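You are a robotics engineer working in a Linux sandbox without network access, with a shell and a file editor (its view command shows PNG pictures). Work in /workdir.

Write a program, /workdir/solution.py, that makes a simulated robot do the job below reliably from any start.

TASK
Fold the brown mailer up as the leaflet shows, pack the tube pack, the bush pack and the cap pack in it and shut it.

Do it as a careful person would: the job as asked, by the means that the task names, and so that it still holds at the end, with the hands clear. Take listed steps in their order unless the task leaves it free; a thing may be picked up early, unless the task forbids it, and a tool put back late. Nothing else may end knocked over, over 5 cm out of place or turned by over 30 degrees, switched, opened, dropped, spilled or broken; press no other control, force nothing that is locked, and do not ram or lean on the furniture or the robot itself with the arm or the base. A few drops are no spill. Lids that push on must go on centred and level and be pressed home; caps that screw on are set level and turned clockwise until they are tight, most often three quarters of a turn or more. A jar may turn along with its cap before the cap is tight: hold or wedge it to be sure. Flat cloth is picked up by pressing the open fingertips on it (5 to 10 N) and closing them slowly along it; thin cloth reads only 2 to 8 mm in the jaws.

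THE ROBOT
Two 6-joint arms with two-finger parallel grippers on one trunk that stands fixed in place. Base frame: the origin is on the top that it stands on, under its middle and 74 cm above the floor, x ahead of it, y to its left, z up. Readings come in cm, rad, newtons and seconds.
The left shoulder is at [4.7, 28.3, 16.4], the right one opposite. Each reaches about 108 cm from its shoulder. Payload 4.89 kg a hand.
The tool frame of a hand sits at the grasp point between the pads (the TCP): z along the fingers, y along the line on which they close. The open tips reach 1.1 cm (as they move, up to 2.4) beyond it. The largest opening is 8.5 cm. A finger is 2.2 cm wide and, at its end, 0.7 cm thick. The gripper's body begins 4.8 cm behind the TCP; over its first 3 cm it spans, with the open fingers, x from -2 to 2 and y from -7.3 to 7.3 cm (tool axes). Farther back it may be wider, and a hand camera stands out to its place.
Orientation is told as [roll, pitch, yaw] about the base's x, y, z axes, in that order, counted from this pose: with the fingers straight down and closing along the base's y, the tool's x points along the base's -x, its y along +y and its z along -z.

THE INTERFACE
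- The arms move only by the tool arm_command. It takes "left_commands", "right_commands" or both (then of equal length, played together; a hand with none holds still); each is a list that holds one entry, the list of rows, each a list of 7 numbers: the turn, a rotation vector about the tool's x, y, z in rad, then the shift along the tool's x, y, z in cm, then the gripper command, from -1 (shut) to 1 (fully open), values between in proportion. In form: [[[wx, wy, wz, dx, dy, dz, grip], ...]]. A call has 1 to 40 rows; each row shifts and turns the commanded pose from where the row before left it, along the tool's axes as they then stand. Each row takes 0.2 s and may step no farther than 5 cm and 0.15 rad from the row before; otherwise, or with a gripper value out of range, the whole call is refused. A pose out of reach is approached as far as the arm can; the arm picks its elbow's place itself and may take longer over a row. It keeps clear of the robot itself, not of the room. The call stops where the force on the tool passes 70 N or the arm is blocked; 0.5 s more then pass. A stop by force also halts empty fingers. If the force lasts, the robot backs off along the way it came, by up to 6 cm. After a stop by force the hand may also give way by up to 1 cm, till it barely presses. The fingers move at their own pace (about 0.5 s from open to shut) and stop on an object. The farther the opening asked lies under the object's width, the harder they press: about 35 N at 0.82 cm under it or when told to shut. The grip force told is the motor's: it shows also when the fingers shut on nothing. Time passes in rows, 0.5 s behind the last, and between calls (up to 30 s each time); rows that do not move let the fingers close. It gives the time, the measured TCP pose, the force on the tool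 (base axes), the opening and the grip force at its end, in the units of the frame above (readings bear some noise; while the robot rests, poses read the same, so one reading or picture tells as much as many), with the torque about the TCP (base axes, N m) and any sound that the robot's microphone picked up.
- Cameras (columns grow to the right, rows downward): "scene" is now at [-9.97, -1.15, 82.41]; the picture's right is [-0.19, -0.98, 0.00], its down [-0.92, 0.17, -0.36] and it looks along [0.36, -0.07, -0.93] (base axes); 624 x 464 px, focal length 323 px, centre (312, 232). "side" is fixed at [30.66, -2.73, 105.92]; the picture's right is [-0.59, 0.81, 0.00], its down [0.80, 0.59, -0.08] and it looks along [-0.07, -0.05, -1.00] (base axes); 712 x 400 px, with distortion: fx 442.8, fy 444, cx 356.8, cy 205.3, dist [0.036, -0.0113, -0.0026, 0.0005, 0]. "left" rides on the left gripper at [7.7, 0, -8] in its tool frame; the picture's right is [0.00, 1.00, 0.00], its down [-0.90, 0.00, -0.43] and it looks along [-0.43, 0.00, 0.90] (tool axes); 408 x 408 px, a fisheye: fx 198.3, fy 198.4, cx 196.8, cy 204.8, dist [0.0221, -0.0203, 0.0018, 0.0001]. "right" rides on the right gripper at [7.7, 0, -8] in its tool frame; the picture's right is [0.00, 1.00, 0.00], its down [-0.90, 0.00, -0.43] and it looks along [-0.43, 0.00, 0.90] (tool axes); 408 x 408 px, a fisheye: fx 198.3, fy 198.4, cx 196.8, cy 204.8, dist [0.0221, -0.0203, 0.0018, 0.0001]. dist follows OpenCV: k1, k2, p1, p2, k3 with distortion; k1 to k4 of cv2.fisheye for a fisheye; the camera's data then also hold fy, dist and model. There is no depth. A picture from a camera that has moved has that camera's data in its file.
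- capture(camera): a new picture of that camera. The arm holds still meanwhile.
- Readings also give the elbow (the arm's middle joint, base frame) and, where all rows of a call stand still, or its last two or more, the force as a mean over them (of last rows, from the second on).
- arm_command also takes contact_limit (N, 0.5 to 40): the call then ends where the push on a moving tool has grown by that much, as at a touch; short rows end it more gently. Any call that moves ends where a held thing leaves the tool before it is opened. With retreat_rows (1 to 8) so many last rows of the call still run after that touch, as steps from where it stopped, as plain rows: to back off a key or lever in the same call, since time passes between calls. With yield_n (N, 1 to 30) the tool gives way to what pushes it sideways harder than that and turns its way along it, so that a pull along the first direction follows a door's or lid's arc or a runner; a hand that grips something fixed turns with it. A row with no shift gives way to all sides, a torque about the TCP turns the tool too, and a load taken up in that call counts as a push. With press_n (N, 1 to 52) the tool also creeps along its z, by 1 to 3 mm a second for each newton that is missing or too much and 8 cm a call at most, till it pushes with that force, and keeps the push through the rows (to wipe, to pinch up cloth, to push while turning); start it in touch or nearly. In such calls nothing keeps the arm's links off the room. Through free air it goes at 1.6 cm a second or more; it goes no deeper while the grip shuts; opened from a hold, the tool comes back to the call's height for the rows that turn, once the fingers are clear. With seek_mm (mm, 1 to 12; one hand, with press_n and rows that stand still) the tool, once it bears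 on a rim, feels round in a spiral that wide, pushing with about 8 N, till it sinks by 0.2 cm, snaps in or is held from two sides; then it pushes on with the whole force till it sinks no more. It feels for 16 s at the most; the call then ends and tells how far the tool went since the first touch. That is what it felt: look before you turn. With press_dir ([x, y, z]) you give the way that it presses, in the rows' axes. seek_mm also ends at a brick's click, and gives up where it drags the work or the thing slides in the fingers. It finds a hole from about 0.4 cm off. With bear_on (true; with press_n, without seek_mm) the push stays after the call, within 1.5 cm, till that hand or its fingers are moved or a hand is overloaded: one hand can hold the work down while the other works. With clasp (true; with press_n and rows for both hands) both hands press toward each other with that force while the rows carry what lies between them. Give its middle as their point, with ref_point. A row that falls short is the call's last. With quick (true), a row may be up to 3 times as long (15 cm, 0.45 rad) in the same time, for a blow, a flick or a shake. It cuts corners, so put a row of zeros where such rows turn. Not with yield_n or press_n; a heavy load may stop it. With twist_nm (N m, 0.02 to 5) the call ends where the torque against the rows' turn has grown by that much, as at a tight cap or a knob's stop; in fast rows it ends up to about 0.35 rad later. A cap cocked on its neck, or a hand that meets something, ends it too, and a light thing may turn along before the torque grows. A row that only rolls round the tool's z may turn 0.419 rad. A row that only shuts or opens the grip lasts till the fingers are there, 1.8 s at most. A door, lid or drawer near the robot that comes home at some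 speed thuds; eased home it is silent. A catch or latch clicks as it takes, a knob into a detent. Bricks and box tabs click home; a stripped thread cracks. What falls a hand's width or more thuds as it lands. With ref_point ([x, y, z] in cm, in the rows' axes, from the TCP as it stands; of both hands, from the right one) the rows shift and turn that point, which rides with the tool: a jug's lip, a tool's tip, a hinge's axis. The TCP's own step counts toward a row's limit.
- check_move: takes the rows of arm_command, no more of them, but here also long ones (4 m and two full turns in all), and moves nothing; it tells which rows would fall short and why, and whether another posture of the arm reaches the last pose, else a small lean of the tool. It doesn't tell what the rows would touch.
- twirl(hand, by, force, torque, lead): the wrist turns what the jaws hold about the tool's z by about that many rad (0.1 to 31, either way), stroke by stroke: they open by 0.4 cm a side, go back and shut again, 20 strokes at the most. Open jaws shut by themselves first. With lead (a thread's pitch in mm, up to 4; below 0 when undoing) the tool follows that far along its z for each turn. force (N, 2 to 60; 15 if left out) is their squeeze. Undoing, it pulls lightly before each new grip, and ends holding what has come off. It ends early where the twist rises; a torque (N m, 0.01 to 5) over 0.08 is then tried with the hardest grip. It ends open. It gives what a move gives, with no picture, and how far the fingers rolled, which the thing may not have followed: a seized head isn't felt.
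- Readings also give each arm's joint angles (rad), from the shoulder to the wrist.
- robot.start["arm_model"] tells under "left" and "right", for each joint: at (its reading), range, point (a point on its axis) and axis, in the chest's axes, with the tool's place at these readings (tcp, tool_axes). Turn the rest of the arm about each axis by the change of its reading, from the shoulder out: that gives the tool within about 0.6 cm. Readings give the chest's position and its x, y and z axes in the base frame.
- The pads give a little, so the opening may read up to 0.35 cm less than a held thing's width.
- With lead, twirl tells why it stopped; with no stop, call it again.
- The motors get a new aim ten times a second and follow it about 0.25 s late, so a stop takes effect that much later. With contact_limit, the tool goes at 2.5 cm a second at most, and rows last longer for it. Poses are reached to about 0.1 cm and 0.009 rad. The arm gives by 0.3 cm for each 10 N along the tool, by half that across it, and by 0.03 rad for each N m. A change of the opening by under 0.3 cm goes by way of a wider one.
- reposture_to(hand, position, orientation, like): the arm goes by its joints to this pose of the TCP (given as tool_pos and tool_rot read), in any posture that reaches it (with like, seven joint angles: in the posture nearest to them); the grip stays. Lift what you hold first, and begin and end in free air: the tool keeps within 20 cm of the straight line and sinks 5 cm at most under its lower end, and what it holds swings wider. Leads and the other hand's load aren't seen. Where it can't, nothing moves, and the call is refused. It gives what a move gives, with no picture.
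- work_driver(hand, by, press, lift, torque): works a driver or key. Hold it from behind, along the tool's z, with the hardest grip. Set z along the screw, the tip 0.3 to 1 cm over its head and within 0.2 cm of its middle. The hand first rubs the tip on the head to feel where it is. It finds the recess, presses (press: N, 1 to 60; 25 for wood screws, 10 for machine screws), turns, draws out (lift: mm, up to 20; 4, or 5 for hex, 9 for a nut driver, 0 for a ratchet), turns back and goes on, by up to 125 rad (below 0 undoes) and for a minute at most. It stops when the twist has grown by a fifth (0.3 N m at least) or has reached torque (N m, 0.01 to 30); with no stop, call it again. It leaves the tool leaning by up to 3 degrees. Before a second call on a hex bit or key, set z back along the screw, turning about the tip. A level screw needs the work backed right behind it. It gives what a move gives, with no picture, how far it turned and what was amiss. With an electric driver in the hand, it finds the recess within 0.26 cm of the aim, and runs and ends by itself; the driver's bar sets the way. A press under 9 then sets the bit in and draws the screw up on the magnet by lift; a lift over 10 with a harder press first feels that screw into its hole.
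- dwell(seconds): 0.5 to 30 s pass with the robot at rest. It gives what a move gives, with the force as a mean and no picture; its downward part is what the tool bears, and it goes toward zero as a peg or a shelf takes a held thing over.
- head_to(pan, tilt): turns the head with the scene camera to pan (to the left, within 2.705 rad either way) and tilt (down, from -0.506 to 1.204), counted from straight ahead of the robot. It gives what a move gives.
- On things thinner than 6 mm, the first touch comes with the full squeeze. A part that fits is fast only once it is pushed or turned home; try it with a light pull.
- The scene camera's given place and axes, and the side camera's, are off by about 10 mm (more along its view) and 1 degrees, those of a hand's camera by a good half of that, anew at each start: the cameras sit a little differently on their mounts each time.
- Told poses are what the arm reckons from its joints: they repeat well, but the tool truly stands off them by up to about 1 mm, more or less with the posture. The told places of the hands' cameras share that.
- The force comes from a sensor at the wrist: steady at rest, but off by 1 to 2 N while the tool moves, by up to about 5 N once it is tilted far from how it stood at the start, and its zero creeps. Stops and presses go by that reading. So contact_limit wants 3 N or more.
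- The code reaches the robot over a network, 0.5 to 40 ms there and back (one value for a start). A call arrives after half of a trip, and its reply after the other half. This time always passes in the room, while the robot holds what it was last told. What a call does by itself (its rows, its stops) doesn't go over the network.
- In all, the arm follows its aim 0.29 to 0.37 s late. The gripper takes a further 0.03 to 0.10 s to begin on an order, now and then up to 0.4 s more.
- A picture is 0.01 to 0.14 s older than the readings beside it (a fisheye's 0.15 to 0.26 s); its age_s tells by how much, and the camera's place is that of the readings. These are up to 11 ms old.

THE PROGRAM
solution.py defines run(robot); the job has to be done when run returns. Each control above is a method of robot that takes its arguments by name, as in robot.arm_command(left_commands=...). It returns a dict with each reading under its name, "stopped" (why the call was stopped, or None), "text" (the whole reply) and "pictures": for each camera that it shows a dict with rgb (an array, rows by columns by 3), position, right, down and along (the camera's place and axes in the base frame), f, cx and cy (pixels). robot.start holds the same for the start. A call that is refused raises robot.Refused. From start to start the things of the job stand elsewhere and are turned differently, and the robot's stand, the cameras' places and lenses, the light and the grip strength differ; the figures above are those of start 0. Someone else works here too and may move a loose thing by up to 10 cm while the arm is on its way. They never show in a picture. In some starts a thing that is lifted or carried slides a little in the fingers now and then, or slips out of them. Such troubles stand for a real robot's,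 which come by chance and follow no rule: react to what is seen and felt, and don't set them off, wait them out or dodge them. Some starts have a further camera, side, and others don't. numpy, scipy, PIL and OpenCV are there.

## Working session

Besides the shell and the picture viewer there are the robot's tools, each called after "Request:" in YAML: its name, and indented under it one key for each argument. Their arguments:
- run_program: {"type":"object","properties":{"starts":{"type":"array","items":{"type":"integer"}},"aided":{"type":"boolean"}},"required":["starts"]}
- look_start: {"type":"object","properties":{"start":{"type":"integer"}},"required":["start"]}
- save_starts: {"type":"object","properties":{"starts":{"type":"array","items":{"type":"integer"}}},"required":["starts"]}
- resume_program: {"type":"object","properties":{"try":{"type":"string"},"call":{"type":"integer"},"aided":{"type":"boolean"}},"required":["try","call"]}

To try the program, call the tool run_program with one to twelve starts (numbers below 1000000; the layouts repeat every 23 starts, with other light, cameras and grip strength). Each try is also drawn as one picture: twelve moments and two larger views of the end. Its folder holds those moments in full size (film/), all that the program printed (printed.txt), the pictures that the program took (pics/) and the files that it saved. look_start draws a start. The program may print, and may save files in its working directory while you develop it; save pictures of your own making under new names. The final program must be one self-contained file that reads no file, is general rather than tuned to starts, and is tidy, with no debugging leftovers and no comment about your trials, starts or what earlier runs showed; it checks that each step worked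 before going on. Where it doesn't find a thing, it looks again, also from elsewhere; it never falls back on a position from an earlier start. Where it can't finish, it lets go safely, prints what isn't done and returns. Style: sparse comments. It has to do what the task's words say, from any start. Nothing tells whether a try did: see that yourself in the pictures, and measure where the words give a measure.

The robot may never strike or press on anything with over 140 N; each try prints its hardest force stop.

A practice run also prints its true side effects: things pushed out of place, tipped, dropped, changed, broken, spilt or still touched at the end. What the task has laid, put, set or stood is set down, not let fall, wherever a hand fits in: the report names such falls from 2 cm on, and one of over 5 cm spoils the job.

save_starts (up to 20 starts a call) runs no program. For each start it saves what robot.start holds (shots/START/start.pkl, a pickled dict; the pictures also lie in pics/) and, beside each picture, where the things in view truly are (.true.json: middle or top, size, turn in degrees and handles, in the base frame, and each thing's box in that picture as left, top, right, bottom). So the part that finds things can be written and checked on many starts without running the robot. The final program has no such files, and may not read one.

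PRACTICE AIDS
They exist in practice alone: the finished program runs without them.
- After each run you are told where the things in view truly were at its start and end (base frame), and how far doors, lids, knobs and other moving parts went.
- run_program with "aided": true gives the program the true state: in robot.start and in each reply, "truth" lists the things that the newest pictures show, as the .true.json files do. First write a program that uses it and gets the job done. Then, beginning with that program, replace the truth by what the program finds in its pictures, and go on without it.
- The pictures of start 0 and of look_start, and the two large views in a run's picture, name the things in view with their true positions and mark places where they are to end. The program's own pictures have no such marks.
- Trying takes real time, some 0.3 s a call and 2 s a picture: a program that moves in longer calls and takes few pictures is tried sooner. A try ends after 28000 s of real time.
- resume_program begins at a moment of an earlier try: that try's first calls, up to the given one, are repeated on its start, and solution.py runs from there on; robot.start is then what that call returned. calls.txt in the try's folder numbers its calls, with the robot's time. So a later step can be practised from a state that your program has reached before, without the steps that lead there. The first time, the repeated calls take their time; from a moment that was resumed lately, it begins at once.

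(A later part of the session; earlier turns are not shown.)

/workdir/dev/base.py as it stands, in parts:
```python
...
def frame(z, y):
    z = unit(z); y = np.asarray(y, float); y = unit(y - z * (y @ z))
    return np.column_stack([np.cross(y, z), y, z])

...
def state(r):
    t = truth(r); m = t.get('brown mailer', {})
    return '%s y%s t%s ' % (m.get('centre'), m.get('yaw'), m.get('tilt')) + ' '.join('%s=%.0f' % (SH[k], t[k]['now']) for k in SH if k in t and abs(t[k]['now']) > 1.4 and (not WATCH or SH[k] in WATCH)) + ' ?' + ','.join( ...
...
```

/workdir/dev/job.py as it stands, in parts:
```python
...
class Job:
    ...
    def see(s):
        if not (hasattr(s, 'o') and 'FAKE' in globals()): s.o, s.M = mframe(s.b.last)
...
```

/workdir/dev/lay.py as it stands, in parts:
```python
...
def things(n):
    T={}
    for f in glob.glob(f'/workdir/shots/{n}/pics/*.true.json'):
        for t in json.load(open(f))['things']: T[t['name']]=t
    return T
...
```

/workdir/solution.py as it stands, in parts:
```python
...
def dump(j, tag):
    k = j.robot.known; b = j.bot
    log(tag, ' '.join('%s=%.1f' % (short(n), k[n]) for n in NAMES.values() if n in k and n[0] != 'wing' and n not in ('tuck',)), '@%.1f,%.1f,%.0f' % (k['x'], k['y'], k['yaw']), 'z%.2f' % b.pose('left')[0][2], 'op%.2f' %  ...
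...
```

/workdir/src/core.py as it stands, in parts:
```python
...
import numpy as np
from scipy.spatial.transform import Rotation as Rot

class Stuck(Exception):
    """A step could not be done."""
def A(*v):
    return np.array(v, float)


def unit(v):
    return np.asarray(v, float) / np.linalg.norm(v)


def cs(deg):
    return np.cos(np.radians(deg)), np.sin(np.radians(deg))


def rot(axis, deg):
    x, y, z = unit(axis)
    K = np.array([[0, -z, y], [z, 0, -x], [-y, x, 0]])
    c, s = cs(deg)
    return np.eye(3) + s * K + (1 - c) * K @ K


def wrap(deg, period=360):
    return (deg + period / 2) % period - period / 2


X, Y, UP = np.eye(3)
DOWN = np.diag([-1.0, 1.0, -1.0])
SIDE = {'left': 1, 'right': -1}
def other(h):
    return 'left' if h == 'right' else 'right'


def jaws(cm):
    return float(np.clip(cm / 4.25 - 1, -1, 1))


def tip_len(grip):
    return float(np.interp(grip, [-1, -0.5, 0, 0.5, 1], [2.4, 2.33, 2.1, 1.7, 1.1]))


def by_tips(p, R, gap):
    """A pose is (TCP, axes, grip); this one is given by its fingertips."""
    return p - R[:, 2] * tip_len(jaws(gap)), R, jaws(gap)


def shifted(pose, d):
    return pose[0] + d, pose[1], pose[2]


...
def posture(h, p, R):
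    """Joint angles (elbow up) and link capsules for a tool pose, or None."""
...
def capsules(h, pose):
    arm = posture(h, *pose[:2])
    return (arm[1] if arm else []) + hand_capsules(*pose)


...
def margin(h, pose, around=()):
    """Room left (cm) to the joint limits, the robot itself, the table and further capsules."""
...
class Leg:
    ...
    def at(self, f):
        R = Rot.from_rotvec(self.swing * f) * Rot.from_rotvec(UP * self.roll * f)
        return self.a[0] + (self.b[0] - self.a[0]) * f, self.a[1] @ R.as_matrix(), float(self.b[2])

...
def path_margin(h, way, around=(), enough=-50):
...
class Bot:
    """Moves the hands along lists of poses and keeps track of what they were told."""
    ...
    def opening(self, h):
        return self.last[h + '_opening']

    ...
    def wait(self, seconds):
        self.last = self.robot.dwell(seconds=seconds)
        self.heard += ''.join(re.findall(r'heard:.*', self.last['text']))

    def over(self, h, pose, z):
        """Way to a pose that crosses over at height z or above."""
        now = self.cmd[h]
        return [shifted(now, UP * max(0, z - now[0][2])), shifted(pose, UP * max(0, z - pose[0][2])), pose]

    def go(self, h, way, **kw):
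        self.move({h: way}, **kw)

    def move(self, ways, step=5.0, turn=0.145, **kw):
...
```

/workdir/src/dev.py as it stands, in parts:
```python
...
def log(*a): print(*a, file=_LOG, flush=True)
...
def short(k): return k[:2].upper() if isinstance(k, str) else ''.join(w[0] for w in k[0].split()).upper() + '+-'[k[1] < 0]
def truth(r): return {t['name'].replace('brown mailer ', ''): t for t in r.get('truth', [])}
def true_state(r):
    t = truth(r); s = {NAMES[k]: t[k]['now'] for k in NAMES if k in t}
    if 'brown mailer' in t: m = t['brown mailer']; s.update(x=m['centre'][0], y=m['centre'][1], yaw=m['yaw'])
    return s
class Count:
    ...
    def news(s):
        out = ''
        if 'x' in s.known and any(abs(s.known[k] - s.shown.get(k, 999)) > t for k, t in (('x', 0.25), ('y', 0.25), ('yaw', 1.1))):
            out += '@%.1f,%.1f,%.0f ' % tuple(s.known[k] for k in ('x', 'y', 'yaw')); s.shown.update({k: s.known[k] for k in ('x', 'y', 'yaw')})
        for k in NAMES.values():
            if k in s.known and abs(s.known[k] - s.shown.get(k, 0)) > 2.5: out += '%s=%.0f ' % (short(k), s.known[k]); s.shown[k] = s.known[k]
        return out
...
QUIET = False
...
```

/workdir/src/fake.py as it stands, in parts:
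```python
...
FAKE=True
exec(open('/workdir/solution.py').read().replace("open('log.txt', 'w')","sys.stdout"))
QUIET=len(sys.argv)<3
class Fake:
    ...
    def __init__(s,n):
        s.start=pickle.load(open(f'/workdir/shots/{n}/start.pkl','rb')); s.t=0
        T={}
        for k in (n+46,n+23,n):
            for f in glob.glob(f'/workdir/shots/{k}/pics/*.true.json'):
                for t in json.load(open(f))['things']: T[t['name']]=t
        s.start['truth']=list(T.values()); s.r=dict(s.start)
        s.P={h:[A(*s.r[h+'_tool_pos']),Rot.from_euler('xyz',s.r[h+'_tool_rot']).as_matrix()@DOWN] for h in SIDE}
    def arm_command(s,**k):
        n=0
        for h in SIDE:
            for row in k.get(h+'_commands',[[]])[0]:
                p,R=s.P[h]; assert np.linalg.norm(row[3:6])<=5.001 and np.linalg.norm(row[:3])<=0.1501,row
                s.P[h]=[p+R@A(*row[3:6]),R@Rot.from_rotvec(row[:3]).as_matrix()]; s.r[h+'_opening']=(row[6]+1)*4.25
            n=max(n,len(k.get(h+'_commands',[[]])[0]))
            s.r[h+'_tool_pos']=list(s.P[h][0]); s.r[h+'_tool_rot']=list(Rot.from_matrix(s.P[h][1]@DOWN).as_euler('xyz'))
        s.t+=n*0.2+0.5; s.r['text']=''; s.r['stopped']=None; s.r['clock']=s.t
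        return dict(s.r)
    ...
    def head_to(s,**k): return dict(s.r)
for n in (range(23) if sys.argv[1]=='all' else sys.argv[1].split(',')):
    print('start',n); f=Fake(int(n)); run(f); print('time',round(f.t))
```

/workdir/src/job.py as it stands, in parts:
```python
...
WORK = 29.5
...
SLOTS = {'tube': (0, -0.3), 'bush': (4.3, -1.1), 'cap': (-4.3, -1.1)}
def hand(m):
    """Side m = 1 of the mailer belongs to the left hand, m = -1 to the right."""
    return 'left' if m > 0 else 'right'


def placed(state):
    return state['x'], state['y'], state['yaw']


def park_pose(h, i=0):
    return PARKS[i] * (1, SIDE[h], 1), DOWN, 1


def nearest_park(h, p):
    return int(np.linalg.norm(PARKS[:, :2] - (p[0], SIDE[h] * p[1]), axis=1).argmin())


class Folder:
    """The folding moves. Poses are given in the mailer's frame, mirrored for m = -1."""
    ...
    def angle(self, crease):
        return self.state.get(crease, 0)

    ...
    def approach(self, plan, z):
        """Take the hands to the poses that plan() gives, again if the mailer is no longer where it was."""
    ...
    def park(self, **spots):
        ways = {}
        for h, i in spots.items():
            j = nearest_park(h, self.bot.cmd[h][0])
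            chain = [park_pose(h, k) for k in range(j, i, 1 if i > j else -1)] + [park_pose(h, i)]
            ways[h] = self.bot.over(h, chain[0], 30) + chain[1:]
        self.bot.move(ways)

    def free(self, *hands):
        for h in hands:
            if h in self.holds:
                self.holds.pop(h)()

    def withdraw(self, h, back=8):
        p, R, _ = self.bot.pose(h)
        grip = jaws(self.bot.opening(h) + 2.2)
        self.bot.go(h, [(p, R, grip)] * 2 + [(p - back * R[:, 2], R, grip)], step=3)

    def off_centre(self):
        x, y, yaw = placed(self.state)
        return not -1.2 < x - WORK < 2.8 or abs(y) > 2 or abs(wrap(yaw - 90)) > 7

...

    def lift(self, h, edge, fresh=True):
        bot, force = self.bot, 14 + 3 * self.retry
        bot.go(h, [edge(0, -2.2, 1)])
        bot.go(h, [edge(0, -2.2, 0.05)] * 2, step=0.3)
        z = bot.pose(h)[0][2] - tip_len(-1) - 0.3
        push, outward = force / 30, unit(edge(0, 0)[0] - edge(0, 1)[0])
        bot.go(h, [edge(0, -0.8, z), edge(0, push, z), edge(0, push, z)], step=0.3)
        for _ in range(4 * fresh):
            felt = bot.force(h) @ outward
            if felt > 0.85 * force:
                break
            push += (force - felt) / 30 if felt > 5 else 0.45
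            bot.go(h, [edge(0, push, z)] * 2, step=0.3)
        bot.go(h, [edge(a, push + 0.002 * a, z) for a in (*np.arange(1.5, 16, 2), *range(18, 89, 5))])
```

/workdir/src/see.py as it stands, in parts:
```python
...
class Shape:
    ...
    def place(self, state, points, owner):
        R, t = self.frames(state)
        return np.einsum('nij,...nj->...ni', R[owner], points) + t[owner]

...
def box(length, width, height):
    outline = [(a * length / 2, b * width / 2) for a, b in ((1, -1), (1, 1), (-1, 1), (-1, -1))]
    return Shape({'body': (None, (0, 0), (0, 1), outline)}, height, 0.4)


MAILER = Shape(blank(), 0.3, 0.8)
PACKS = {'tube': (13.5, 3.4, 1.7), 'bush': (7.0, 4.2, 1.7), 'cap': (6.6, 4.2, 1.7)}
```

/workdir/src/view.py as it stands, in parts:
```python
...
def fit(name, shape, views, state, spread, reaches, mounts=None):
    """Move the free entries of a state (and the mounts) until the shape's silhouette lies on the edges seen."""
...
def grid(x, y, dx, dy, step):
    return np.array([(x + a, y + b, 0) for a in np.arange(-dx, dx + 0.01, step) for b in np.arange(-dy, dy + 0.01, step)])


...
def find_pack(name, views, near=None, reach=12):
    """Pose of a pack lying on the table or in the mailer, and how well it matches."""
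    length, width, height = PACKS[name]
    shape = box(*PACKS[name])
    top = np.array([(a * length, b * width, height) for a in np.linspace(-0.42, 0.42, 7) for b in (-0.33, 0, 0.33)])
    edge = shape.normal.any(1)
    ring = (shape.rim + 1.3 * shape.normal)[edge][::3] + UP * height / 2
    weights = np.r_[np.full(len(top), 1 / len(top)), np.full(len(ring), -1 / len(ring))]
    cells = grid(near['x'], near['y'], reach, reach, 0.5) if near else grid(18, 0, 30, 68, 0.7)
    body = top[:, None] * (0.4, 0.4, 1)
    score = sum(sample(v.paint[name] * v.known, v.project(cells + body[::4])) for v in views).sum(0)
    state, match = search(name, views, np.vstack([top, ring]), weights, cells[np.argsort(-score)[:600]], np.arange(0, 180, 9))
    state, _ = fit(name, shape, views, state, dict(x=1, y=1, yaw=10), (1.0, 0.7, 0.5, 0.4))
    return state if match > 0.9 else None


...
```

```bash
cd /workdir/src; python3 - <<'E'
s=open('job.py').read()
a=s.index("    def lift(self")
s=s[:a]+'''    def lift(self, h, edge, stiff=True):
        bot, force = self.bot, 14 + 3 * self.retry
        bot.go(h, [edge(0, 2.2, 1)])
        bot.go(h, [edge(0, 2.2, 0.05)] * 2, step=0.3)
        z = self.ground = bot.pose(h)[0][2] - tip_len(-1) - 0.34
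        push, outward = force / 30, unit(edge(0, 0)[0] - edge(0, 1)[0])
        bot.go(h, [edge(0, 2.2, 0.7), edge(0, -0.8, 0.7)])
        bot.go(h, [edge(0, -0.8, z), edge(0, push, z), edge(0, push, z)], step=0.3)
        for _ in range(4 if stiff else 0):
            felt = bot.force(h) @ outward
            if felt > 0.8 * force:
                break
            push += (force - felt) / 30 if felt > 3 else 0.45
            bot.go(h, [edge(0, push, z)] * 2, step=0.3)
        bot.go(h, [edge(a, push + 0.002 * a, z) for a in (*np.arange(1.5, 16, 2), *range(18, 89, 5))])

    def raise_flat(self, choices):
        """Pin the blank with one hand and lift a panel with the other. A choice is (crease, edge, pin point, pin camera)."""
        bot, plan = self.bot, {}

        def option(w, choice, lean):
            crease, edge, point, cam = choice
            pin = lambda z: self.at(*point, z, cam, *lean)
            room = min(margin(w, edge(*x), capsules(other(w), pin(0))) for x in ((0, -1), (88, 0)))
            return min(room, margin(other(w), pin(0)), 4), w, crease, edge, pin

        def hover():
            leans = [(0, 0)] + [(az, 12) for az in (20, 160, 90, 270)]
            _, *plan['best'] = max((option(*o) for o in product(SIDE, choices, leans)), key=lambda o: o[0])
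            w, _, edge, pin = plan['best']
            return {other(w): pin(2), w: edge(0, 2.2, 2)}

        self.approach(hover, 14)
        w, crease, edge, pin = plan['best']
        bot.go(other(w), [pin(1), pin(-1), pin(-1)], step=0.3)
        self.lift(w, edge)
        bot.move({w: [edge(88, -3), edge(88, -7.5), edge(88, -7.5, 6)], other(w): [pin(-1), pin(-1), pin(12)]}, step=3)
        self.state[crease] = 42

    # ---- moving the mailer by a raised panel

    def handle(self, hinge, out, cam):
        """Poses of the jaws round an upright panel, by the distance beyond its crease and the TCP's height."""
        def pose(d=0, z=3.6, gap=0, where=None):
            return self.at(*(A(*hinge) + d * A(*cs(out))), z - tip_len(jaws(gap)), cam, gap=gap, where=where)
        return pose

    def grab(self, h, G):
        bot = self.bot
        self.approach(lambda: {h: G(2.4, 9.5, 8.5), other(h): park_pose(other(h))}, max(13, self.height() + 4))
        bot.go(h, [G(2.4, 3.2, 8.5)], step=3)
        bot.go(h, [G(2.1, 3.2, 5.5), G(1.1, 3.3, 3), G(0, 3.5), G(0, 3.5), G()], step=0.6)
        self.check_pinch(h)

    def check_pinch(self, h):
        if self.bot.opening(h) < 0.12:
            raise Stuck('the jaws hold no card')

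    def drag(self, h, G, *places):
        self.bot.go(h, [G(where=where) for where in places], step=1.5, turn=0.06)
        self.state.update(zip(('x', 'y', 'yaw'), places[-1]))
        self.check_pinch(h)

    def drop_handle(self, h, G):
        self.bot.go(h, [G(1.6, 3.4, 5.5), G(2.4, 3.2, 8.5), G(2.4, 3.2, 8.5), G(2.4, 10, 8.5)], step=2)

    def height(self):
        return MAILER.place(self.state, MAILER.rim, MAILER.owner)[:, 2].max()

    def front_handle(self, m):
        return self.handle((5 * m, -5.9), 270, 90 - 90 * m)

    def front_side(self):
        """The side whose hand takes the front wall most easily."""
        return max((1, -1), key=lambda m: margin(hand(m), self.front_handle(m)(2.4, 3.2, 8.5)))

    def square_way(self, x):
        now = placed(self.state)
        return (max(now[0], min(x, 32)), *now[1:]), (x, 0, 90)

    def centre(self):
        if not self.off_centre():
            return
        if self.clicks[1]:
            return self.square_up(WORK)
        m = self.front_side()
        G = self.front_handle(m)
        self.free(*SIDE)
        self.grab(hand(m), G)
        self.drag(hand(m), G, *self.square_way(WORK + (1.3 if self.angle('front') < 70 else 0)))
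        self.drop_handle(hand(m), G)
        self.look()

    # ---- turning a blank that lies with its lid away from the robot

    def turn_way(self, m):
        """Places of the blank while side flap m goes round by the front."""
        yaw = self.state['yaw']
        sweep = (90 - yaw) % 360 - (360 if m < 0 else 0)
        return [(17 + 8.7 * cs(a)[1], -8.7 * cs(a)[0], a) for a in yaw + np.linspace(0, sweep, 16)]

    def raise_handle(self):
        def reach(m):
            return max(min(margin(h, self.at(u, 0, 0, 0, m=m)) for u in (17.5, 25)) for h in SIDE)

        m = max((1, -1), key=reach)
        self.raise_flat([(('inner', m), self.edge((16.83, v), 0, 6.87, m), (m * u, v), cam)
                         for v, u, cam in product((0, -1.3, 1.3), (8, 4, 0, -4), (0, 90, 180, 270))])

    def turn_round(self):
        m = max((1, -1), key=lambda m: self.angle(('inner', m)))
        way, options = self.turn_way(m), []
        for h, cam in product(SIDE, (90, 270)):
            G = self.handle((17.51 * m, 0), 90 - 90 * m, cam)
            poses = [G(2.4, 3.2, 8.5)] + [G(where=where) for where in way]
            jump = np.abs(np.diff([arm[0][5] for pose in poses if (arm := posture(h, *pose[:2]))] + [0])[:-1]).max(initial=0)
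            options.append((path_margin(h, poses, capsules(other(h), park_pose(other(h)))) - 100 * (jump > 3), h, G))
        _, h, G = max(options, key=lambda o: o[0])
        self.grab(h, G)
        self.drag(h, G, *self.turn_way(m))
        self.drop_handle(h, G)
        self.look()
        press = lambda u, z: self.at(u, 0, z, 90, m=m)
        self.bot.go(h, [press(19.5, 9), press(19.5, 4), press(22, 1.5), press(22.5, 0.2), press(22.5, 0.2)], step=1)
        self.bot.wait(6)
        self.bot.go(h, [press(22.5, 10)])
        self.state['inner', m] = 10

    # ---- front and back walls

    def raise_front(self):
        self.raise_flat([('front', self.edge((u, -5.9), 270, 6.5), (u, v), cam)
                         for u, v, cam in product((-6, -3.5, 3.5, 6), (2, 4.3), (0, 180))])

    def raise_back(self):
        """Crease the back wall by pinning it down and swinging the base over it."""
        m = self.front_side()
        bot, w, h, G = self.bot, hand(m), hand(-m), self.front_handle(m)
        self.grab(w, G)
        self.drag(w, G, *self.square_way(36.5))
        pin = lambda z, v=11.3: self.at(5, v, z, 90, 80, 32, m=-m)
        bot.go(h, bot.over(h, pin(1.2), 14 + self.angle('back') / 3))
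        bot.go(h, [pin(-0.1)] * 2, step=0.3)

        def swing(a):
            lean, (c, s) = np.interp(a, [70, 140], [0, 30]), cs(a)
            return self.at(5, 5.9 - 11.8 * c + 1.15 * cs(lean)[1], 0.15 + 11.8 * s + 1.15 * cs(lean)[0], 0, 90, lean, m=m)

        bot.go(w, [swing(a) for a in range(0, 121, 5)])
        bot.go(h, [pin(2, 13), self.at(13, 19, 5, 90, 80, 25, m=-m), self.at(15, 19, 18, 90, m=-m),
                   self.at(26, 4, 24, 90, m=-m)], step=3)
        bot.go(w, [swing(a) for a in range(125, 141, 5)])
        bot.wait(5)
        bot.go(w, [swing(a) for a in range(140, -1, -5)])
        self.state['back'] = 66
        self.drag(w, G, (WORK + 1.3, 0, 90))
        self.drop_handle(w, G)
        self.state.update(x=WORK, front=46)

    def pin_flap(self, m):
        """Pin the flat side flap m with two fingertips; the other hand waits over the other side."""
        h, pin = hand(m), lambda z, gap=6.8: self.at(16.3, 0, z, 270, gap=gap, m=m)
        self.free(other(h))
        self.centre()
        if h not in self.holds:
            self.approach(lambda: {h: pin(2), other(h): self.at(17, -4, 12, 0, m=-m)}, 16)
            self.bot.go(h, [pin(1), pin(-0.9), pin(-0.9)], step=0.3)
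            self.holds[h] = lambda: self.bot.go(h, [pin(0.3), pin(0.8, 7.4), pin(12, 7.4)], step=3)
            self.look()

    def set_front(self):
        """Fold the front wall well past upright, so that it springs back to upright."""
        bot, w = self.bot, 'right'
        self.pin_flap(1)

        def push(a):
            c, s = cs(a)
            if a < 90:
                return self.at(-3, -6.6 - 6.4 * c - 0.15 * s, max(0.5, 6.5 * s - 1.8), 180)
            return self.at(-3, -6.4 - 5 * c - 0.15 * s, 0.15 + 5 * s - 0.15 * c, 180)

        bot.go(w, bot.over(w, push(15), 11))
        bot.go(w, [push(a) for a in (*range(40, 151, 10), 154, 154)])
        bot.wait(5)
        bot.go(w, [push(a) for a in (*range(144, 59, -12), 60)] + [shifted(push(60), 6 * UP), self.at(-17, -4, 12, 180)])
        self.state.update({'front': 85, ('front ear', 1): -10, ('front ear', -1): -10})

    # ---- ears and side walls

    def back_ear(self, m):
        bot, w = self.bot, hand(m)
        self.pin_flap(-m)

        def push(a):
            (c, s), gap = cs(a), np.interp(a, [0, 90, 130], [8.5, 4.5, 2.5])
            v = 6.05 - 4.2 * s + np.interp(a, [60, 110], [0, 0.4]) - gap / 2
            return self.at(11.3 + 4.2 * c + 0.15 * s, v, np.interp(a, [30, 90], [1.4, 2.3]), 0,
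                           np.interp(a, [80, 130], [0, -50]), 12, gap=gap, m=m)

        behind = lambda u, v, z: self.at(u, v - 4.25, z, 0, 0, 12, gap=8.5, m=m)
        bot.go(w, bot.over(w, behind(17.5, 7, 9), 12) + [behind(16.5, 9.3, 4), behind(15.3, 9.3, 1.5)], step=4)
        bot.go(w, [push(a) for a in (*range(0, 91, 15), 100, 115, 130, 130)], step=1.5)
        bot.wait(3)
        away = [self.at(16, v, z, 0, gap=4, m=m) for v, z in ((-0.5, 3), (-1.5, 10))]
        bot.go(w, [push(a) for a in range(115, 59, -18)] + away, step=2)
        self.state.update({'back': 61, ('back ear', m): 73})

    def front_ear(self, m):
        bot, w = self.bot, hand(m)
        self.pin_flap(-m)

        def twist(a, gap=0.5, z=2.8, dv=0):
            c, s = cs(a)
            return self.at(10 + 4.2 * c, -5.9 + 4.2 * s + dv, z, a, gap=gap, m=m)

        first = int(max(0, self.angle(('front ear', m))))
        bot.go(w, bot.over(w, twist(first, 5, 8.5, -1), 9) + [twist(first, 5, dv=-1), twist(first, 2.5, dv=-0.5)], step=4)
        bot.go(w, [twist(first)] + [twist(a) for a in (*range(first, 150, 8), 152)])
        bot.wait(4)
        bot.go(w, [twist(a) for a in range(144, 87, -8)] + [twist(88, 2), twist(88, 2), twist(88, 2, 9),
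                                                           self.at(19, -2, 12, 0, m=m)])
        self.state['front ear', m] = 86

    def steady(self, m):
        """Hold the mailer by its other side while side m is creased."""
        if m > 0:
            self.pin_flap(-1)
        else:
            self.square_up(WORK)

    def crease_inner(self, m):
        self.steady(m)
        bot, w, edge = self.bot, hand(m), self.edge((16.83, -1.5), 0, 6.87, m)
        bot.go(w, bot.over(w, edge(0, 2.2, 6), 11))
        self.lift(w, edge, self.angle(('inner', m)) < 5)

        def push(a):
            c, s = cs(a)
            return self.at(18.2 + 4.8 * c + 0.15 * s, -1.7, 0.15 + 4.8 * s - 0.15 * c, 0, m=m)

        bot.go(w, [self.at(19.5, -1.6, 6, 0, m=m)] + [push(a) for a in (*range(90, 146, 11), 150, 150)], step=2)
        bot.go(w, [self.at(u, -1.7, z, 0, m=m) for u, z in ((16, 5), (19, 5), (23.2, 4.5))], step=2)
        self.state['inner', m] = 73

    def crease_outer(self, m):
        self.steady(m)
        bot, w, edge, z = self.bot, hand(m), self.edge((10.33, -1), 0, 7.33, m), self.ground
        push = 0.35 + 0.2 * self.retry
        bot.go(w, bot.over(w, self.at(23.2, -1, 4.5, 0, m=m), 0) + [self.at(23.2, -1, 1, 0, m=m), edge(0, -1, z + 0.5)], step=2)
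        bot.go(w, [edge(0, -0.8, z), edge(0, push, z), edge(0, push, z)], step=0.3)
        bot.go(w, [edge(a, push + 0.002 * a, z) for a in (*np.arange(1.5, 16, 2), *range(18, 89, 5))])
        bot.go(w, [edge(88, -2), edge(88, -7), edge(88, -7, 5)], step=3)
        self.state['outer', m] = 42

    def hold_lid(self):
        """The right hand draws the lid forward and holds it, and with it the back wall, upright."""
        def pose(v, z, gap=8.5, pitch=0):
            return self.at(-4.5, v - gap / 2, z, 180, pitch=pitch, gap=gap)

        def leave():
            way = [pose(6.2, 20.5, 0, 4), pose(8.3, 20.5, 4), pose(8.3, 20.5, 4), pose(8.3, 27, 4), self.at(-22, -1, 26, 180)]
            self.bot.go('right', way, step=3)

        self.free('right')
        self.centre()
        self.approach(lambda: {'right': pose(21.5, 24)}, 28)
        way = [(21.5, 17.5), (17, 17.5), (13, 19.5), (6.5, 20.5), (6.5, 20.5, 6), (6.5, 20.5, 3.5), (6.5, 20.5, 1.5),
               (6.35, 20.5, 0), (6.35, 20.5, 0), (6.2, 20.25, 0, 4), (6.2, 20.25, 0, 4)]
        self.bot.go('right', [pose(*x) for x in way], step=2)
        self.check_pinch('right')
        self.state['back'] = 86
        self.look()
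        return leave

    def roll(self, m):
        """Roll the inner wall over the ears, keep it loosely between the pads and seat its tabs with the palm."""
        bot, w = self.bot, hand(m)
        leave_lid = self.hold_lid() if m > 0 else self.steady(m)

        def P(u, z, lean=0, gap=0.9, finger=1, v=2.5):
            (c, s), half = cs(lean), finger * max(gap, 1) / 2
            return self.at(u - half * c, v, z + half * s + 0.9, 90, 0, lean, 33, gap, m)

        lead = lambda *x: P(*x, finger=-1)
        bot.go(w, bot.over(w, lead(17.5, 13, 15, 7.5), 14) + [lead(17.5, 9.3, 20, 7.5)])
        bot.go(w, [lead(12.5, 9.3, 33, 7.5), lead(11.3, 8.3, 35, 7.5)] + [lead(10.5, 7.5, 35, gap) for gap in (7.5, 6.3, 5.1, 4.1)]
               + [P(12.1, 5.1, 35, 4.1), P(10.6, 5.1, 30, 4.6), P(10.55, 4.9, 15, 4.2), P(10.55, 4.5, 0, 3.7)], step=1, turn=0.1)
        bot.heard = ''
        bot.go(w, [P(10.5, z, 0, gap) for z, gap in ((3.8, 2.9), (3.3, 2.2), (2.5, 1.6), (1.7, 1.6), (1.7, 0.9), (1.7, 0.9))], step=0.4)
        for u, gap, v in ((10.5, 0.9, 2.5), (10.5, 0.6, 3.3), (10.65, 1.2, 1.8), (10.4, 0.9, 2.5)):
            press = lambda z, gap=gap: P(u, z, 0, gap, v=v)
            bot.go(w, [press(1.7)] * 2 + [press(0.3)] * 2 + [press(0)] * 2 + [press(-0.3)] * 2, step=0.2)
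            depth = -0.3 - np.clip((46 - bot.force(w)[2]) / 30, 0, 1.2)
            bot.go(w, [press(depth)] * 3, step=0.1)
            bot.go(w, [press(1.7)], step=1)
            if bot.heard.count('click') > 1:
                break
        bot.go(w, [P(10.5, 1.7, 0, 2.5)] * 3)
        self.clicks[m] = bot.heard.count('click')
        if not self.clicks[m]:
            self.state.update({('outer', m): 48, ('top', m): 33, ('inner', m): 75})
            raise Stuck('the tabs did not click')
        self.state.update({(name, m): 90 for name in ('outer', 'top', 'inner', 'front ear', 'back ear')})
        if m > 0:
            self.hold_wall()
            leave_lid()
        else:
            bot.go(w, [self.wall_pose(m, 3, back) for back in (0, 0, 8)], step=3)

    def wall_pose(self, m, gap, back=0):
        return self.at(10, -0.35 * back, 3 + back, 90, pitch=20, gap=gap, m=m)

    def hold_wall(self):
        self.bot.go('left', [self.wall_pose(1, gap) for gap in (3, 1.5, 0, 0)], step=2)
        self.check_pinch('left')
        self.holds['left'] = lambda: self.bot.go('left', [self.wall_pose(1, 3, back) for back in (0, 0, 8)], step=3)

    def square_up(self, x):
        """Hold the finished side wall with the left hand, with the mailer square in front of the robot."""
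        if 'left' not in self.holds:
            self.approach(lambda: {'left': self.wall_pose(1, 4, 8)}, 16)
            self.bot.go('left', [self.wall_pose(1, 4)], step=2)
            self.hold_wall()
        if np.abs((A(*placed(self.state)) - (x, 0, 90)) * (1, 1, 0.3)).max() > 0.6:
            self.state.update(x=x, y=0, yaw=90)
            self.bot.go('left', [self.wall_pose(1, 0)], step=1, turn=0.06)
            self.look()

    # ---- lid

    def fold_tuck(self):
        bot, w = self.bot, 'right'
        self.square_up(WORK + 0.7)

        def twist(a, gap=0.5, r=2.4):
            c, s = cs(a - 6)
            return self.at(-4, 7.6 - r * s, 18 + r * c, 180, pitch=a - 6, gap=gap)

        first = int(max(0, self.angle('tuck')))
        bot.go(w, bot.over(w, twist(first + 6, 8.5, 8), 27) + [twist(first + 6, 8.5)])
        bot.go(w, [twist(first + 6, 4), twist(first, 1.5), twist(first)] + [twist(a) for a in (*range(first, 110, 8), 112)])
        bot.wait(2)
        bot.go(w, [twist(a) for a in range(104, 63, -8)] + [twist(62, 2.5), twist(62, 2.5), twist(62, 2.5, 9),
                                                           self.at(-18, -8, 24, 180, pitch=30, gap=2.5)])
        self.state['tuck'] = 62

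    def wing_pose(self, m, fold, lid, gap=0.5, back=0, dv=0):
        x, y, yaw = placed(self.state)
        M, L, (c, s) = rot(UP, yaw), rot(X, lid), cs(48)
        W = L @ rot(UP, -m * fold)
        along, top = -W @ A(m * c, 0, s), W @ A(-m * s, 0, c)
        p = A(0, 5.9 + dv, 6.65) + L @ A(m * 9.2, 0, 7) + W @ A(m * 2.6, 0, 0) - along * back
        return by_tips(A(x, y, 0) + M @ p, M @ np.column_stack([top, np.cross(along, top), along]), gap)

    def fold_wings(self):
        """Both hands turn the wings in and draw the lid forward by them until they are inside the side walls."""
        bot = self.bot

        def both(way):
            bot.move({hand(m): [self.wing_pose(m, *x) for x in way] for m in (1, -1)}, step=3)

        self.centre()
        self.free(*SIDE)
        self.approach(lambda: {hand(m): self.wing_pose(m, 0, 0, 6, 6, 0.7) for m in (1, -1)}, 22)
        both([(0, 0, 6, 0, 0.7), (0, 0, 3, 0, 0.5), (0, 0, 1.5), (0, 0), (0, 0)] + [(a, 0) for a in (*range(8, 97, 8), 100)])
        both([(97, 0, 0)] * 3)
        both([(97, a, 0) for a in range(5, 26, 5)] + [(95, a, 0) for a in range(30, 51, 5)] + [(92, 52, 0)])
        bot.wait(2)
        both([(92, 52, 2)] * 3 + [(92, 50, 2, 7)])
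        bot.move({hand(m): [self.at(20, -16, 20, 90, pitch=50, m=m)] for m in (1, -1)})
        self.state.update({'lid': 32, ('wing', 1): 83, ('wing', -1): 83})

    def shut(self):
        """Two fingertips, one on the lid and one on the tuck, steer the tuck inside the front wall."""
        bot, w, h = self.bot, 'right', 'left'

        def straddle(lid, tuck, wider=0, back=0):
            way = lambda a: A(-cs(a)[1], cs(a)[0])
            pitch = lid + tuck / 2 - 90
            v, z = A(6.3, 6.65) + 11.47 * way(lid) + (back - 4 * cs(tuck / 2)[1]) * way(pitch)
            return self.at(-2, v, z, 180, pitch=pitch, gap=8 * cs(tuck / 2)[0] + 0.3 + wider)

        def press(lid, gap=7.5):
            c, s = cs(lid)
            return self.at(-2, 6.3 - 7.5 * s + 0.15 * c - gap / 2, 6.8 + 7.5 * c + 0.15 * s, 180, gap=gap)

        stop = lambda v, z: self.at(7, v, z, 0, 80, 22)
        self.approach(lambda: {w: straddle(27, 66, 1.5, 5), h: stop(10, 6)}, 24)
        bot.move({w: [straddle(27, 66, 1.5)], h: [stop(7.3, 3)]}, step=2)
        bot.go(w, [straddle(*x) for x in ((30, 75), (36, 88), (45, 105), (55, 110), (61, 110), (67, 108))], step=1, turn=0.08)
        bot.go(w, [press(68, 6), press(70)], step=1, turn=0.08)
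        bot.go(w, [press(a) for a in (80, 88, 92, 92)], step=0.4)
        bot.wait(8)
        bot.go(w, [press(a) for a in (88, 80, 60)], step=0.4)
        bot.move({w: [press(40), self.at(-20, -3, 16, 180, gap=8.5)], h: [stop(10, 14), self.at(20, -3, 16, 0, gap=8.5)]})
        self.state.update({'lid': 94, 'tuck': 85, ('wing', 1): 89, ('wing', -1): 89})


class Job(Folder):
    """Finds the things, moves the packs and takes the steps in their order."""

    def __init__(self, robot):
        super().__init__(robot)
        self.packs, self.carrying, self.todo = {}, None, 'find the mailer'

    def survey(self):
        """Look at the flat blank from two sides; its outline also tells how the cameras sit."""
        bot, mounts = self.bot, self.eyes.mounts
        self.robot.head_to(pan=0, tilt=1.2)
        for _ in range(3):
            bot.move({h: bot.over(h, (A(30, 17 * m, 30), DOWN, -1), 40) for h, m in SIDE.items()})
            first = self.eyes.views()
            bot.move({h: [self.at(22, -33, 20, 0, 300, 15, m=m, where=(0, 0, 90))] for h, m in SIDE.items()})
            self.views = first + self.eyes.views()
            match, self.state = track_mailer(self.views, {}, mounts=mounts)
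            shift = A(*placed(track_mailer(self.views[3:4], self.state)[1])) - placed(track_mailer(first[:1], self.state)[1])
            if match > 0.75 and np.abs(shift[:2]).max() < 0.6:
                self.packs = {name: find_pack(name, self.views) for name in PACKS}
                return
            for mount in mounts.values():
                mount[:] = 0
        raise Stuck('the flat blank is not seen')

    def seek(self, name):
        """Look for a pack all over the table, from one place after another."""
        self.free(*SIDE)
        self.park(left=0, right=0)
        for x, y, i in ((38, 30, 0), (30, 14, 0), (42, 50, 1), (34, 78, 2)):
            self.bot.move({h: [(A(x, y * m, 34), DOWN, -1)] for h, m in SIDE.items()})
            self.packs[name] = find_pack(name, self.eyes.views())
            if self.packs[name]:
                break
        self.park(left=0, right=0)
        if not self.packs[name]:
            raise Stuck('the %s pack is not seen' % name)

    # ---- packs

    def local(self, name):
        """A pack's outline in the mailer's frame."""
        shape = box(*PACKS[name])
        P = shape.place(self.packs[name], shape.rim, shape.owner) - (self.state['x'], self.state['y'], 0)
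        return (P @ rot(UP, self.state['yaw']))[:, :2]

    def inside(self, name):
        return bool(self.clicks[-1] and self.packs[name] and (np.abs(self.local(name).mean(0)) < (9.5, 5.9)).all())

    def packed(self, name):
        return self.inside(name) and np.abs(self.local(name)[:, 0]).max() < 9.1 and self.local(name)[:, 1].min() > -5

    def obstacles(self, name, state=None):
        P = MAILER.place(state or self.state, MAILER.fill[:, :3], MAILER.fill[:, 3].astype(int))
        found = [(p, p, 0.9) for p in P[P[:, 2] > 2]]
        for neighbour, pack in self.packs.items():
            if pack and neighbour != name and not self.inside(neighbour):
                length, width, _ = PACKS[neighbour]
                middle, half = A(pack['x'], pack['y'], -0.5), A(*cs(pack['yaw']), 0) * (length - width) / 2
                found.append((middle - half, middle + half, width / 2))
        return found

    def grasp(self, pack, cam, tilt, gap, back=0):
        """Jaws across a pack, the camera over its end cam and the wrist tilted away from that end."""
        z = pack.get('z', 0) + 0.35 + 1.1 * abs(cs(tilt)[1])
        p, R, _ = self.at(0, 0, z, cam, cam + 180, tilt, gap=3.5, where=placed(pack))
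        return p - back * R[:, 2], R, jaws(gap)

    def plan_carry(self, name, goals, tilts, state=None):
        """The way to take a pack to one of the goals that leaves most room, or None."""
        pack, width, best = self.packs[name], PACKS[name][1], (0, None)
        around = self.obstacles(name, state)
        for tilt, idle, h, cam in product(tilts, range(3), SIDE, (0, 180)):
            cost = 0.02 * abs(tilt) + 0.3 * idle
            if best[0] > 2 - cost:
                continue
            near = around + capsules(other(h), park_pose(other(h), idle))
            hover, grasp = self.grasp(pack, cam, tilt, 8.5, 8), self.grasp(pack, cam, tilt, width + 2)
            start = nearest_park(h, hover[0])
            way_in = [park_pose(h, start), shifted(hover, UP * (30 - hover[0][2])), hover]
            room = path_margin(h, way_in + [grasp][self.inside(name):], near, best[0] + cost)
            for goal, flip, route in product(goals, (0, 180), range(3)) if room > best[0] + cost else ():
                if best[0] > min(room, 2) - cost - 0.2 * route - 0.01:
                    continue
                goal = {**goal, 'yaw': goal['yaw'] + flip}
                way = self.carry_way(self.grasp(pack, cam, tilt, 0), self.grasp(goal, cam, tilt, 0), route, self.inside(name))
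                score = min(room, path_margin(h, way, near, best[0] + cost), 2) - cost - 0.2 * route
                if score > best[0]:
                    best = score, dict(hand=h, idle=idle, start=start, cam=cam, tilt=tilt, goal=goal, route=route)
        return best[1]

    def carry_way(self, source, goal, route, from_box):
        """Low over the table, low round the arm's foot, or high; it ends above the goal."""
        x, y, yaw = placed(self.state)
        side, boxed = np.sign(source[0][1] - y), self.clicks[-1] and abs(goal[0][1] - y) < 10
        front = -2 * A(*cs(yaw + 90), 0)
        lift = 28 if route == 2 else 9.5 if from_box else 2.6
        way = [shifted(source, UP * lift)]
        if route == 1:
            way.append((A(36, 37 * side, way[0][0][2]), *source[1:]))
        if not boxed:
            return way + [shifted(goal, UP * lift)]
        if route < 2 and not from_box:
            way += [(A(x + 3, y + 23 * side, goal[0][2] + z), *goal[1:]) for z in (2.6, 9)]
        return way + [shifted(goal, front + UP * max(lift, 9)), shifted(goal, front + UP * 9)]

    def carry(self, name, goals, tilts):
        bot, width = self.bot, PACKS[name][1]
        self.free(*SIDE)
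        for _ in range(4):
            plan = self.plan_carry(name, goals, tilts)
            if not plan:
                raise Stuck('the %s pack is out of reach' % name)
            h, before = plan['hand'], self.packs[name]
            pose = lambda pack, *x: self.grasp(pack, plan['cam'], plan['tilt'], *x)
            self.park(**{h: plan['start'], other(h): plan['idle']})
            bot.go(h, bot.over(h, pose(before, 8.5, 12 if self.inside(name) else 8), 30))
            self.look()
            pack = self.packs[name] = find_pack(name, self.own_view(h), before, 4)
            if pack and np.hypot(pack['x'] - before['x'], pack['y'] - before['y']) < 2:
                pack['yaw'] = before['yaw'] + wrap(pack['yaw'] - before['yaw'], 180)
                if abs(pack['yaw'] - before['yaw']) < 20:
                    break
            bot.go(h, [shifted(bot.cmd[h], UP * (30 - bot.cmd[h][0][2]))])
            self.packs[name] = find_pack(name, self.eyes.views(), before, 13)
            if not self.packs[name]:
                self.seek(name)
        else:
            raise Stuck('the %s pack does not stay in place' % name)
        boxed = self.inside(name)
        gap = width + (1.2 if boxed else 2.6)
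        bot.go(h, [pose(pack, gap, 8), pose(pack, gap, 8), pose(pack, gap, 2.5)], step=3)
        bot.go(h, [pose(pack, gap)], step=0.5, contact_limit=10)
        bot.go(h, [(*bot.cmd[h][:2], jaws(g)) for g in (width + 0.5, width - 0.3, width - 1.2, width - 1.2, width - 1.2)])
        self.packs[name], self.carrying, held = None, h, jaws(width - 1.2)
        for p, R, _ in self.carry_way(pose(pack, 0), pose(plan['goal'], 0), plan['route'], boxed):
            if bot.opening(h) < width - 0.8:
                self.carrying = None
                raise Stuck('the %s pack is not in the jaws' % name)
            bot.go(h, [(p, R, held)], step=2.5, turn=0.1)
        self.set_down(h, (*pose(plan['goal'], 0)[:2], held), width)
        self.packs[name] = plan['goal']
        return h

    def set_down(self, h, pose, width):
        bot = self.bot
        bot.go(h, [shifted(pose, UP * min(7, bot.cmd[h][0][2] - pose[0][2]))], step=1.5)
        bot.go(h, [shifted(pose, -0.25 * UP)], step=0.5, contact_limit=7)
        p, R, _ = bot.cmd[h]
        self.carrying = None
        bot.go(h, [(p + 0.1 * UP, R, jaws(width + 0.6))] * 3 + [(p + 3 * UP, R, jaws(width + 0.6))], step=1)
        bot.go(h, [shifted(bot.cmd[h], 7 * UP)], step=2.5)

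    def own_view(self, h):
        return [v for v in self.views if v.name == h]

    def swept(self):
        """Points of the table over which the blank and the hands pass during the folding."""
        places = [placed(self.state)]
        if abs(wrap(places[0][2] - 90)) > 60:
            places += self.turn_way(1) + self.turn_way(-1)[::-1] + [(25.7, 0, 90)]
        places += [(max(places[-1][0], 32), *places[-1][1:]), (36.5, 0, 90), (WORK - 4, 0, 90)]
        points = [grid(WORK - 1, 0, 10, 27, 1)]
        for a, b in zip(np.array(places), np.array(places[1:])):
            for f in np.linspace(0, 1, 7):
                where = a + f * A(*(b - a)[:2], wrap(b[2] - a[2]))
                points.append(MAILER.place(dict(zip(('x', 'y', 'yaw'), where)), MAILER.rim[::2], MAILER.owner[::2]))
        return cKDTree(np.vstack(points)[:, :2])

    def clearance(self, name, pack, swept):
        shape = box(*PACKS[name])
        return swept.query(shape.place(pack, shape.rim[::3], shape.owner[::3])[:, :2])[0].min()

    def set_aside(self, name):
        pack, swept = self.packs[name], self.swept()
        spots = [dict(x=x, y=y * m, yaw=yaw) for x, y, m, yaw in product(range(12, 33, 2), range(22, 51, 2), (1, -1), (0, 90))]
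        others = [(n, p) for n, p in self.packs.items() if n != name and p and not self.inside(n)]

        def vacant(spot):
            half = A(*PACKS[name][:2])[::1 if spot['yaw'] == 0 else -1] / 2
            foot = np.linalg.norm(np.maximum(np.abs((spot['x'] - 6, abs(spot['y']) - 42)) - half, 0))
            return (spot['x'] + half[0] < 34.5 and abs(spot['y']) + half[1] < 50 and foot > 13
                    and self.clearance(name, spot, swept) > 2.5
                    and all(np.hypot(spot['x'] - p['x'], spot['y'] - p['y']) > (PACKS[name][0] + PACKS[n][0]) / 2 + 3.5
                            for n, p in others))

        spots = sorted(filter(vacant, spots), key=lambda s: np.hypot(s['x'] - 29, s['y'] - 35 * np.sign(pack['y'])))
        h = self.carry(name, spots[:12] + spots[12::6], (0, 15, -15, 30, 42))
        self.look()
        self.packs[name] = find_pack(name, self.own_view(h), self.packs[name], 4)
        self.bot.go(h, [shifted(self.bot.cmd[h], UP * (30 - self.bot.cmd[h][0][2]))])
        self.park(left=0, right=0)

    def clear_away(self, name):
        if not self.packs[name]:
            self.seek(name)
        if not self.out_of_way(name):
            self.set_aside(name)

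    def out_of_way(self, name):
        return bool(self.packs[name]) and self.clearance(name, self.packs[name], self.swept()) > 1

    def slot(self, name):
        u, v = SLOTS[name]
        x, y, _ = self.at(u, v, 0, 0)[0]
        return dict(x=x, y=y, z=0.3, yaw=self.state['yaw'])

    def inspect(self, h):
        """Look into the mailer from above and find the packs that should be in it."""
        inside = [name for name in PACKS if self.inside(name)]
        self.bot.go(h, self.bot.over(h, self.at(-4, -3, 13, 0, gap=8.5, m=SIDE[h]), 14))
        self.look()
        for name in inside:
            self.packs[name] = find_pack(name, self.own_view(h), {**self.state, 'z': 0.3}, 8)

    def pack(self, name):
        self.centre()
        if not self.packs[name]:
            self.seek(name)
        if not self.inside(name) and not self.plan_carry(name, [self.slot(name)], (0,)):
            self.set_aside(name)
        self.inspect(self.carry(name, [self.slot(name)], (0,)))

    def push_back(self, name):
        """Slide a pack along the floor to the back wall."""
        bot = self.bot
        h = min(SIDE, key=lambda h: abs(bot.cmd[h][0][1]))
        outline = self.local(name)
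        tips = lambda v, z: self.at(outline[:, 0].mean(), v, z, 270, gap=4)
        first = max(outline[:, 1].min() - 1.7, -4.4)
        bot.go(h, bot.over(h, tips(first, 9), 14) + [tips(first, 4)], step=3)
        bot.go(h, [tips(first, 0.8)], step=0.5, contact_limit=7)
        last = 4.75 - PACKS[name][1]
        bot.go(h, [tips(last, 0.8), tips(last - 1, 0.8)], step=0.5)
        bot.go(h, [tips(-1, 11)], step=3)
        self.inspect(h)

    # ---- the sequence

    def back_off(self):
        """Let go of everything and take the hands clear."""
        bot = self.bot
        if self.carrying:
            p, R, grip = bot.cmd[self.carrying]
            self.set_down(self.carrying, (A(p[0], p[1], 2.5), R, grip), bot.opening(self.carrying))
        for h in sorted(SIDE, key=lambda h: h in self.holds):
            if h in self.holds:
                self.free(h)
            elif bot.cmd[h][0][2] < 28:
                self.withdraw(h)
        self.park(left=0, right=0)

    def step(self, words, action, done, *unsure):
        self.todo, why = words, 'it did not hold'
        for self.retry in range(4):
            if done():
                return
            try:
                action()
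                self.look(*unsure)
            except Stuck as trouble:
                why = trouble
                self.back_off()
                self.look(*unsure)
        if not done():
            raise Stuck(why)

    def fold(self, words, action, crease, least, *args):
        self.step(words, lambda: action(*args), lambda: self.angle(crease) > least, crease)

    def run(self):
        self.survey()
        for name in PACKS:
            self.step('move the %s pack aside' % name, lambda: self.clear_away(name), lambda: self.out_of_way(name))
        faces_away = lambda: abs(wrap(self.state['yaw'] - 90)) < 60
        flaps = ('inner', 1), ('inner', -1)
        self.step('lift a flap', self.raise_handle, lambda: faces_away() or max(map(self.angle, flaps)) > 20, *flaps)
        self.step('turn the blank round', self.turn_round, faces_away)
        self.fold('raise the front wall', self.raise_front, 'front', 20)
        self.fold('raise the back wall', self.raise_back, 'back', 40)
        self.fold('set the front wall upright', self.set_front, 'front', 70)
        for m in (-1, 1):
            self.fold('turn in a back ear', self.back_ear, ('back ear', m), 35, m)
            self.fold('turn in a front ear', self.front_ear, ('front ear', m), 45, m)
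        for m in (1, -1):
            self.fold('crease an inner wall', self.crease_inner, ('inner', m), 40, m)
            self.fold('raise a side wall', self.crease_outer, ('outer', m), 20, m)
            self.step('roll a side wall over the ears', lambda: self.roll(m), lambda: self.clicks[m])
        for name in PACKS:
            self.step('pack the %s pack' % name, lambda: self.pack(name), lambda: self.packed(name))
            if name == 'tube':
                self.step('push the tube pack to the back', lambda: self.push_back(name),
                          lambda: not self.packs[name] or self.local(name)[:, 1].mean() > 3.4)
        self.park(left=0, right=0)
        self.fold('fold the tuck flap', self.fold_tuck, 'tuck', 40)
        self.step('fold the lid wings in', self.fold_wings, lambda: min(self.angle(('wing', m)) for m in (1, -1)) > 50,
                  'lid', ('wing', 1), ('wing', -1))
        self.step('shut the lid', self.shut, lambda: self.angle('lid') + self.angle('back') > 168, 'lid')
        self.park(left=0, right=0)


def run(robot):
    job = Job(robot)
    try:
        job.run()
    except (Stuck, robot.Refused) as trouble:
        print('Not done: %s (%s), nor the steps after it.' % (job.todo, trouble))
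        try:
            job.back_off()
        except (Stuck, robot.Refused):
            print('The hands could not be taken fully clear.')
'''
open('job.py','w').write(s)
c=open('core.py').read()
c=c.replace("from scipy.spatial.transform","from scipy.spatial import cKDTree\nfrom scipy.spatial.transform")
open('core.py','w').write(c)
v=open('view.py').read()
v=v.replace("""    cells = grid(near['x'], near['y'], reach, reach, 0.5) if near else grid(18, 0, 30, 68, 0.7)
""","""    floor = near.get('z', 0) if near else 0
    cells = (grid(near['x'], near['y'], reach, reach, 0.5) if near else grid(18, 0, 30, 68, 0.7)) + floor * UP
""").replace("state, _ = fit(name, shape, views, state, dict(x=1","state, _ = fit(name, shape, views, {**state, 'z': floor}, dict(x=1")
open('view.py','w').write(v)
E
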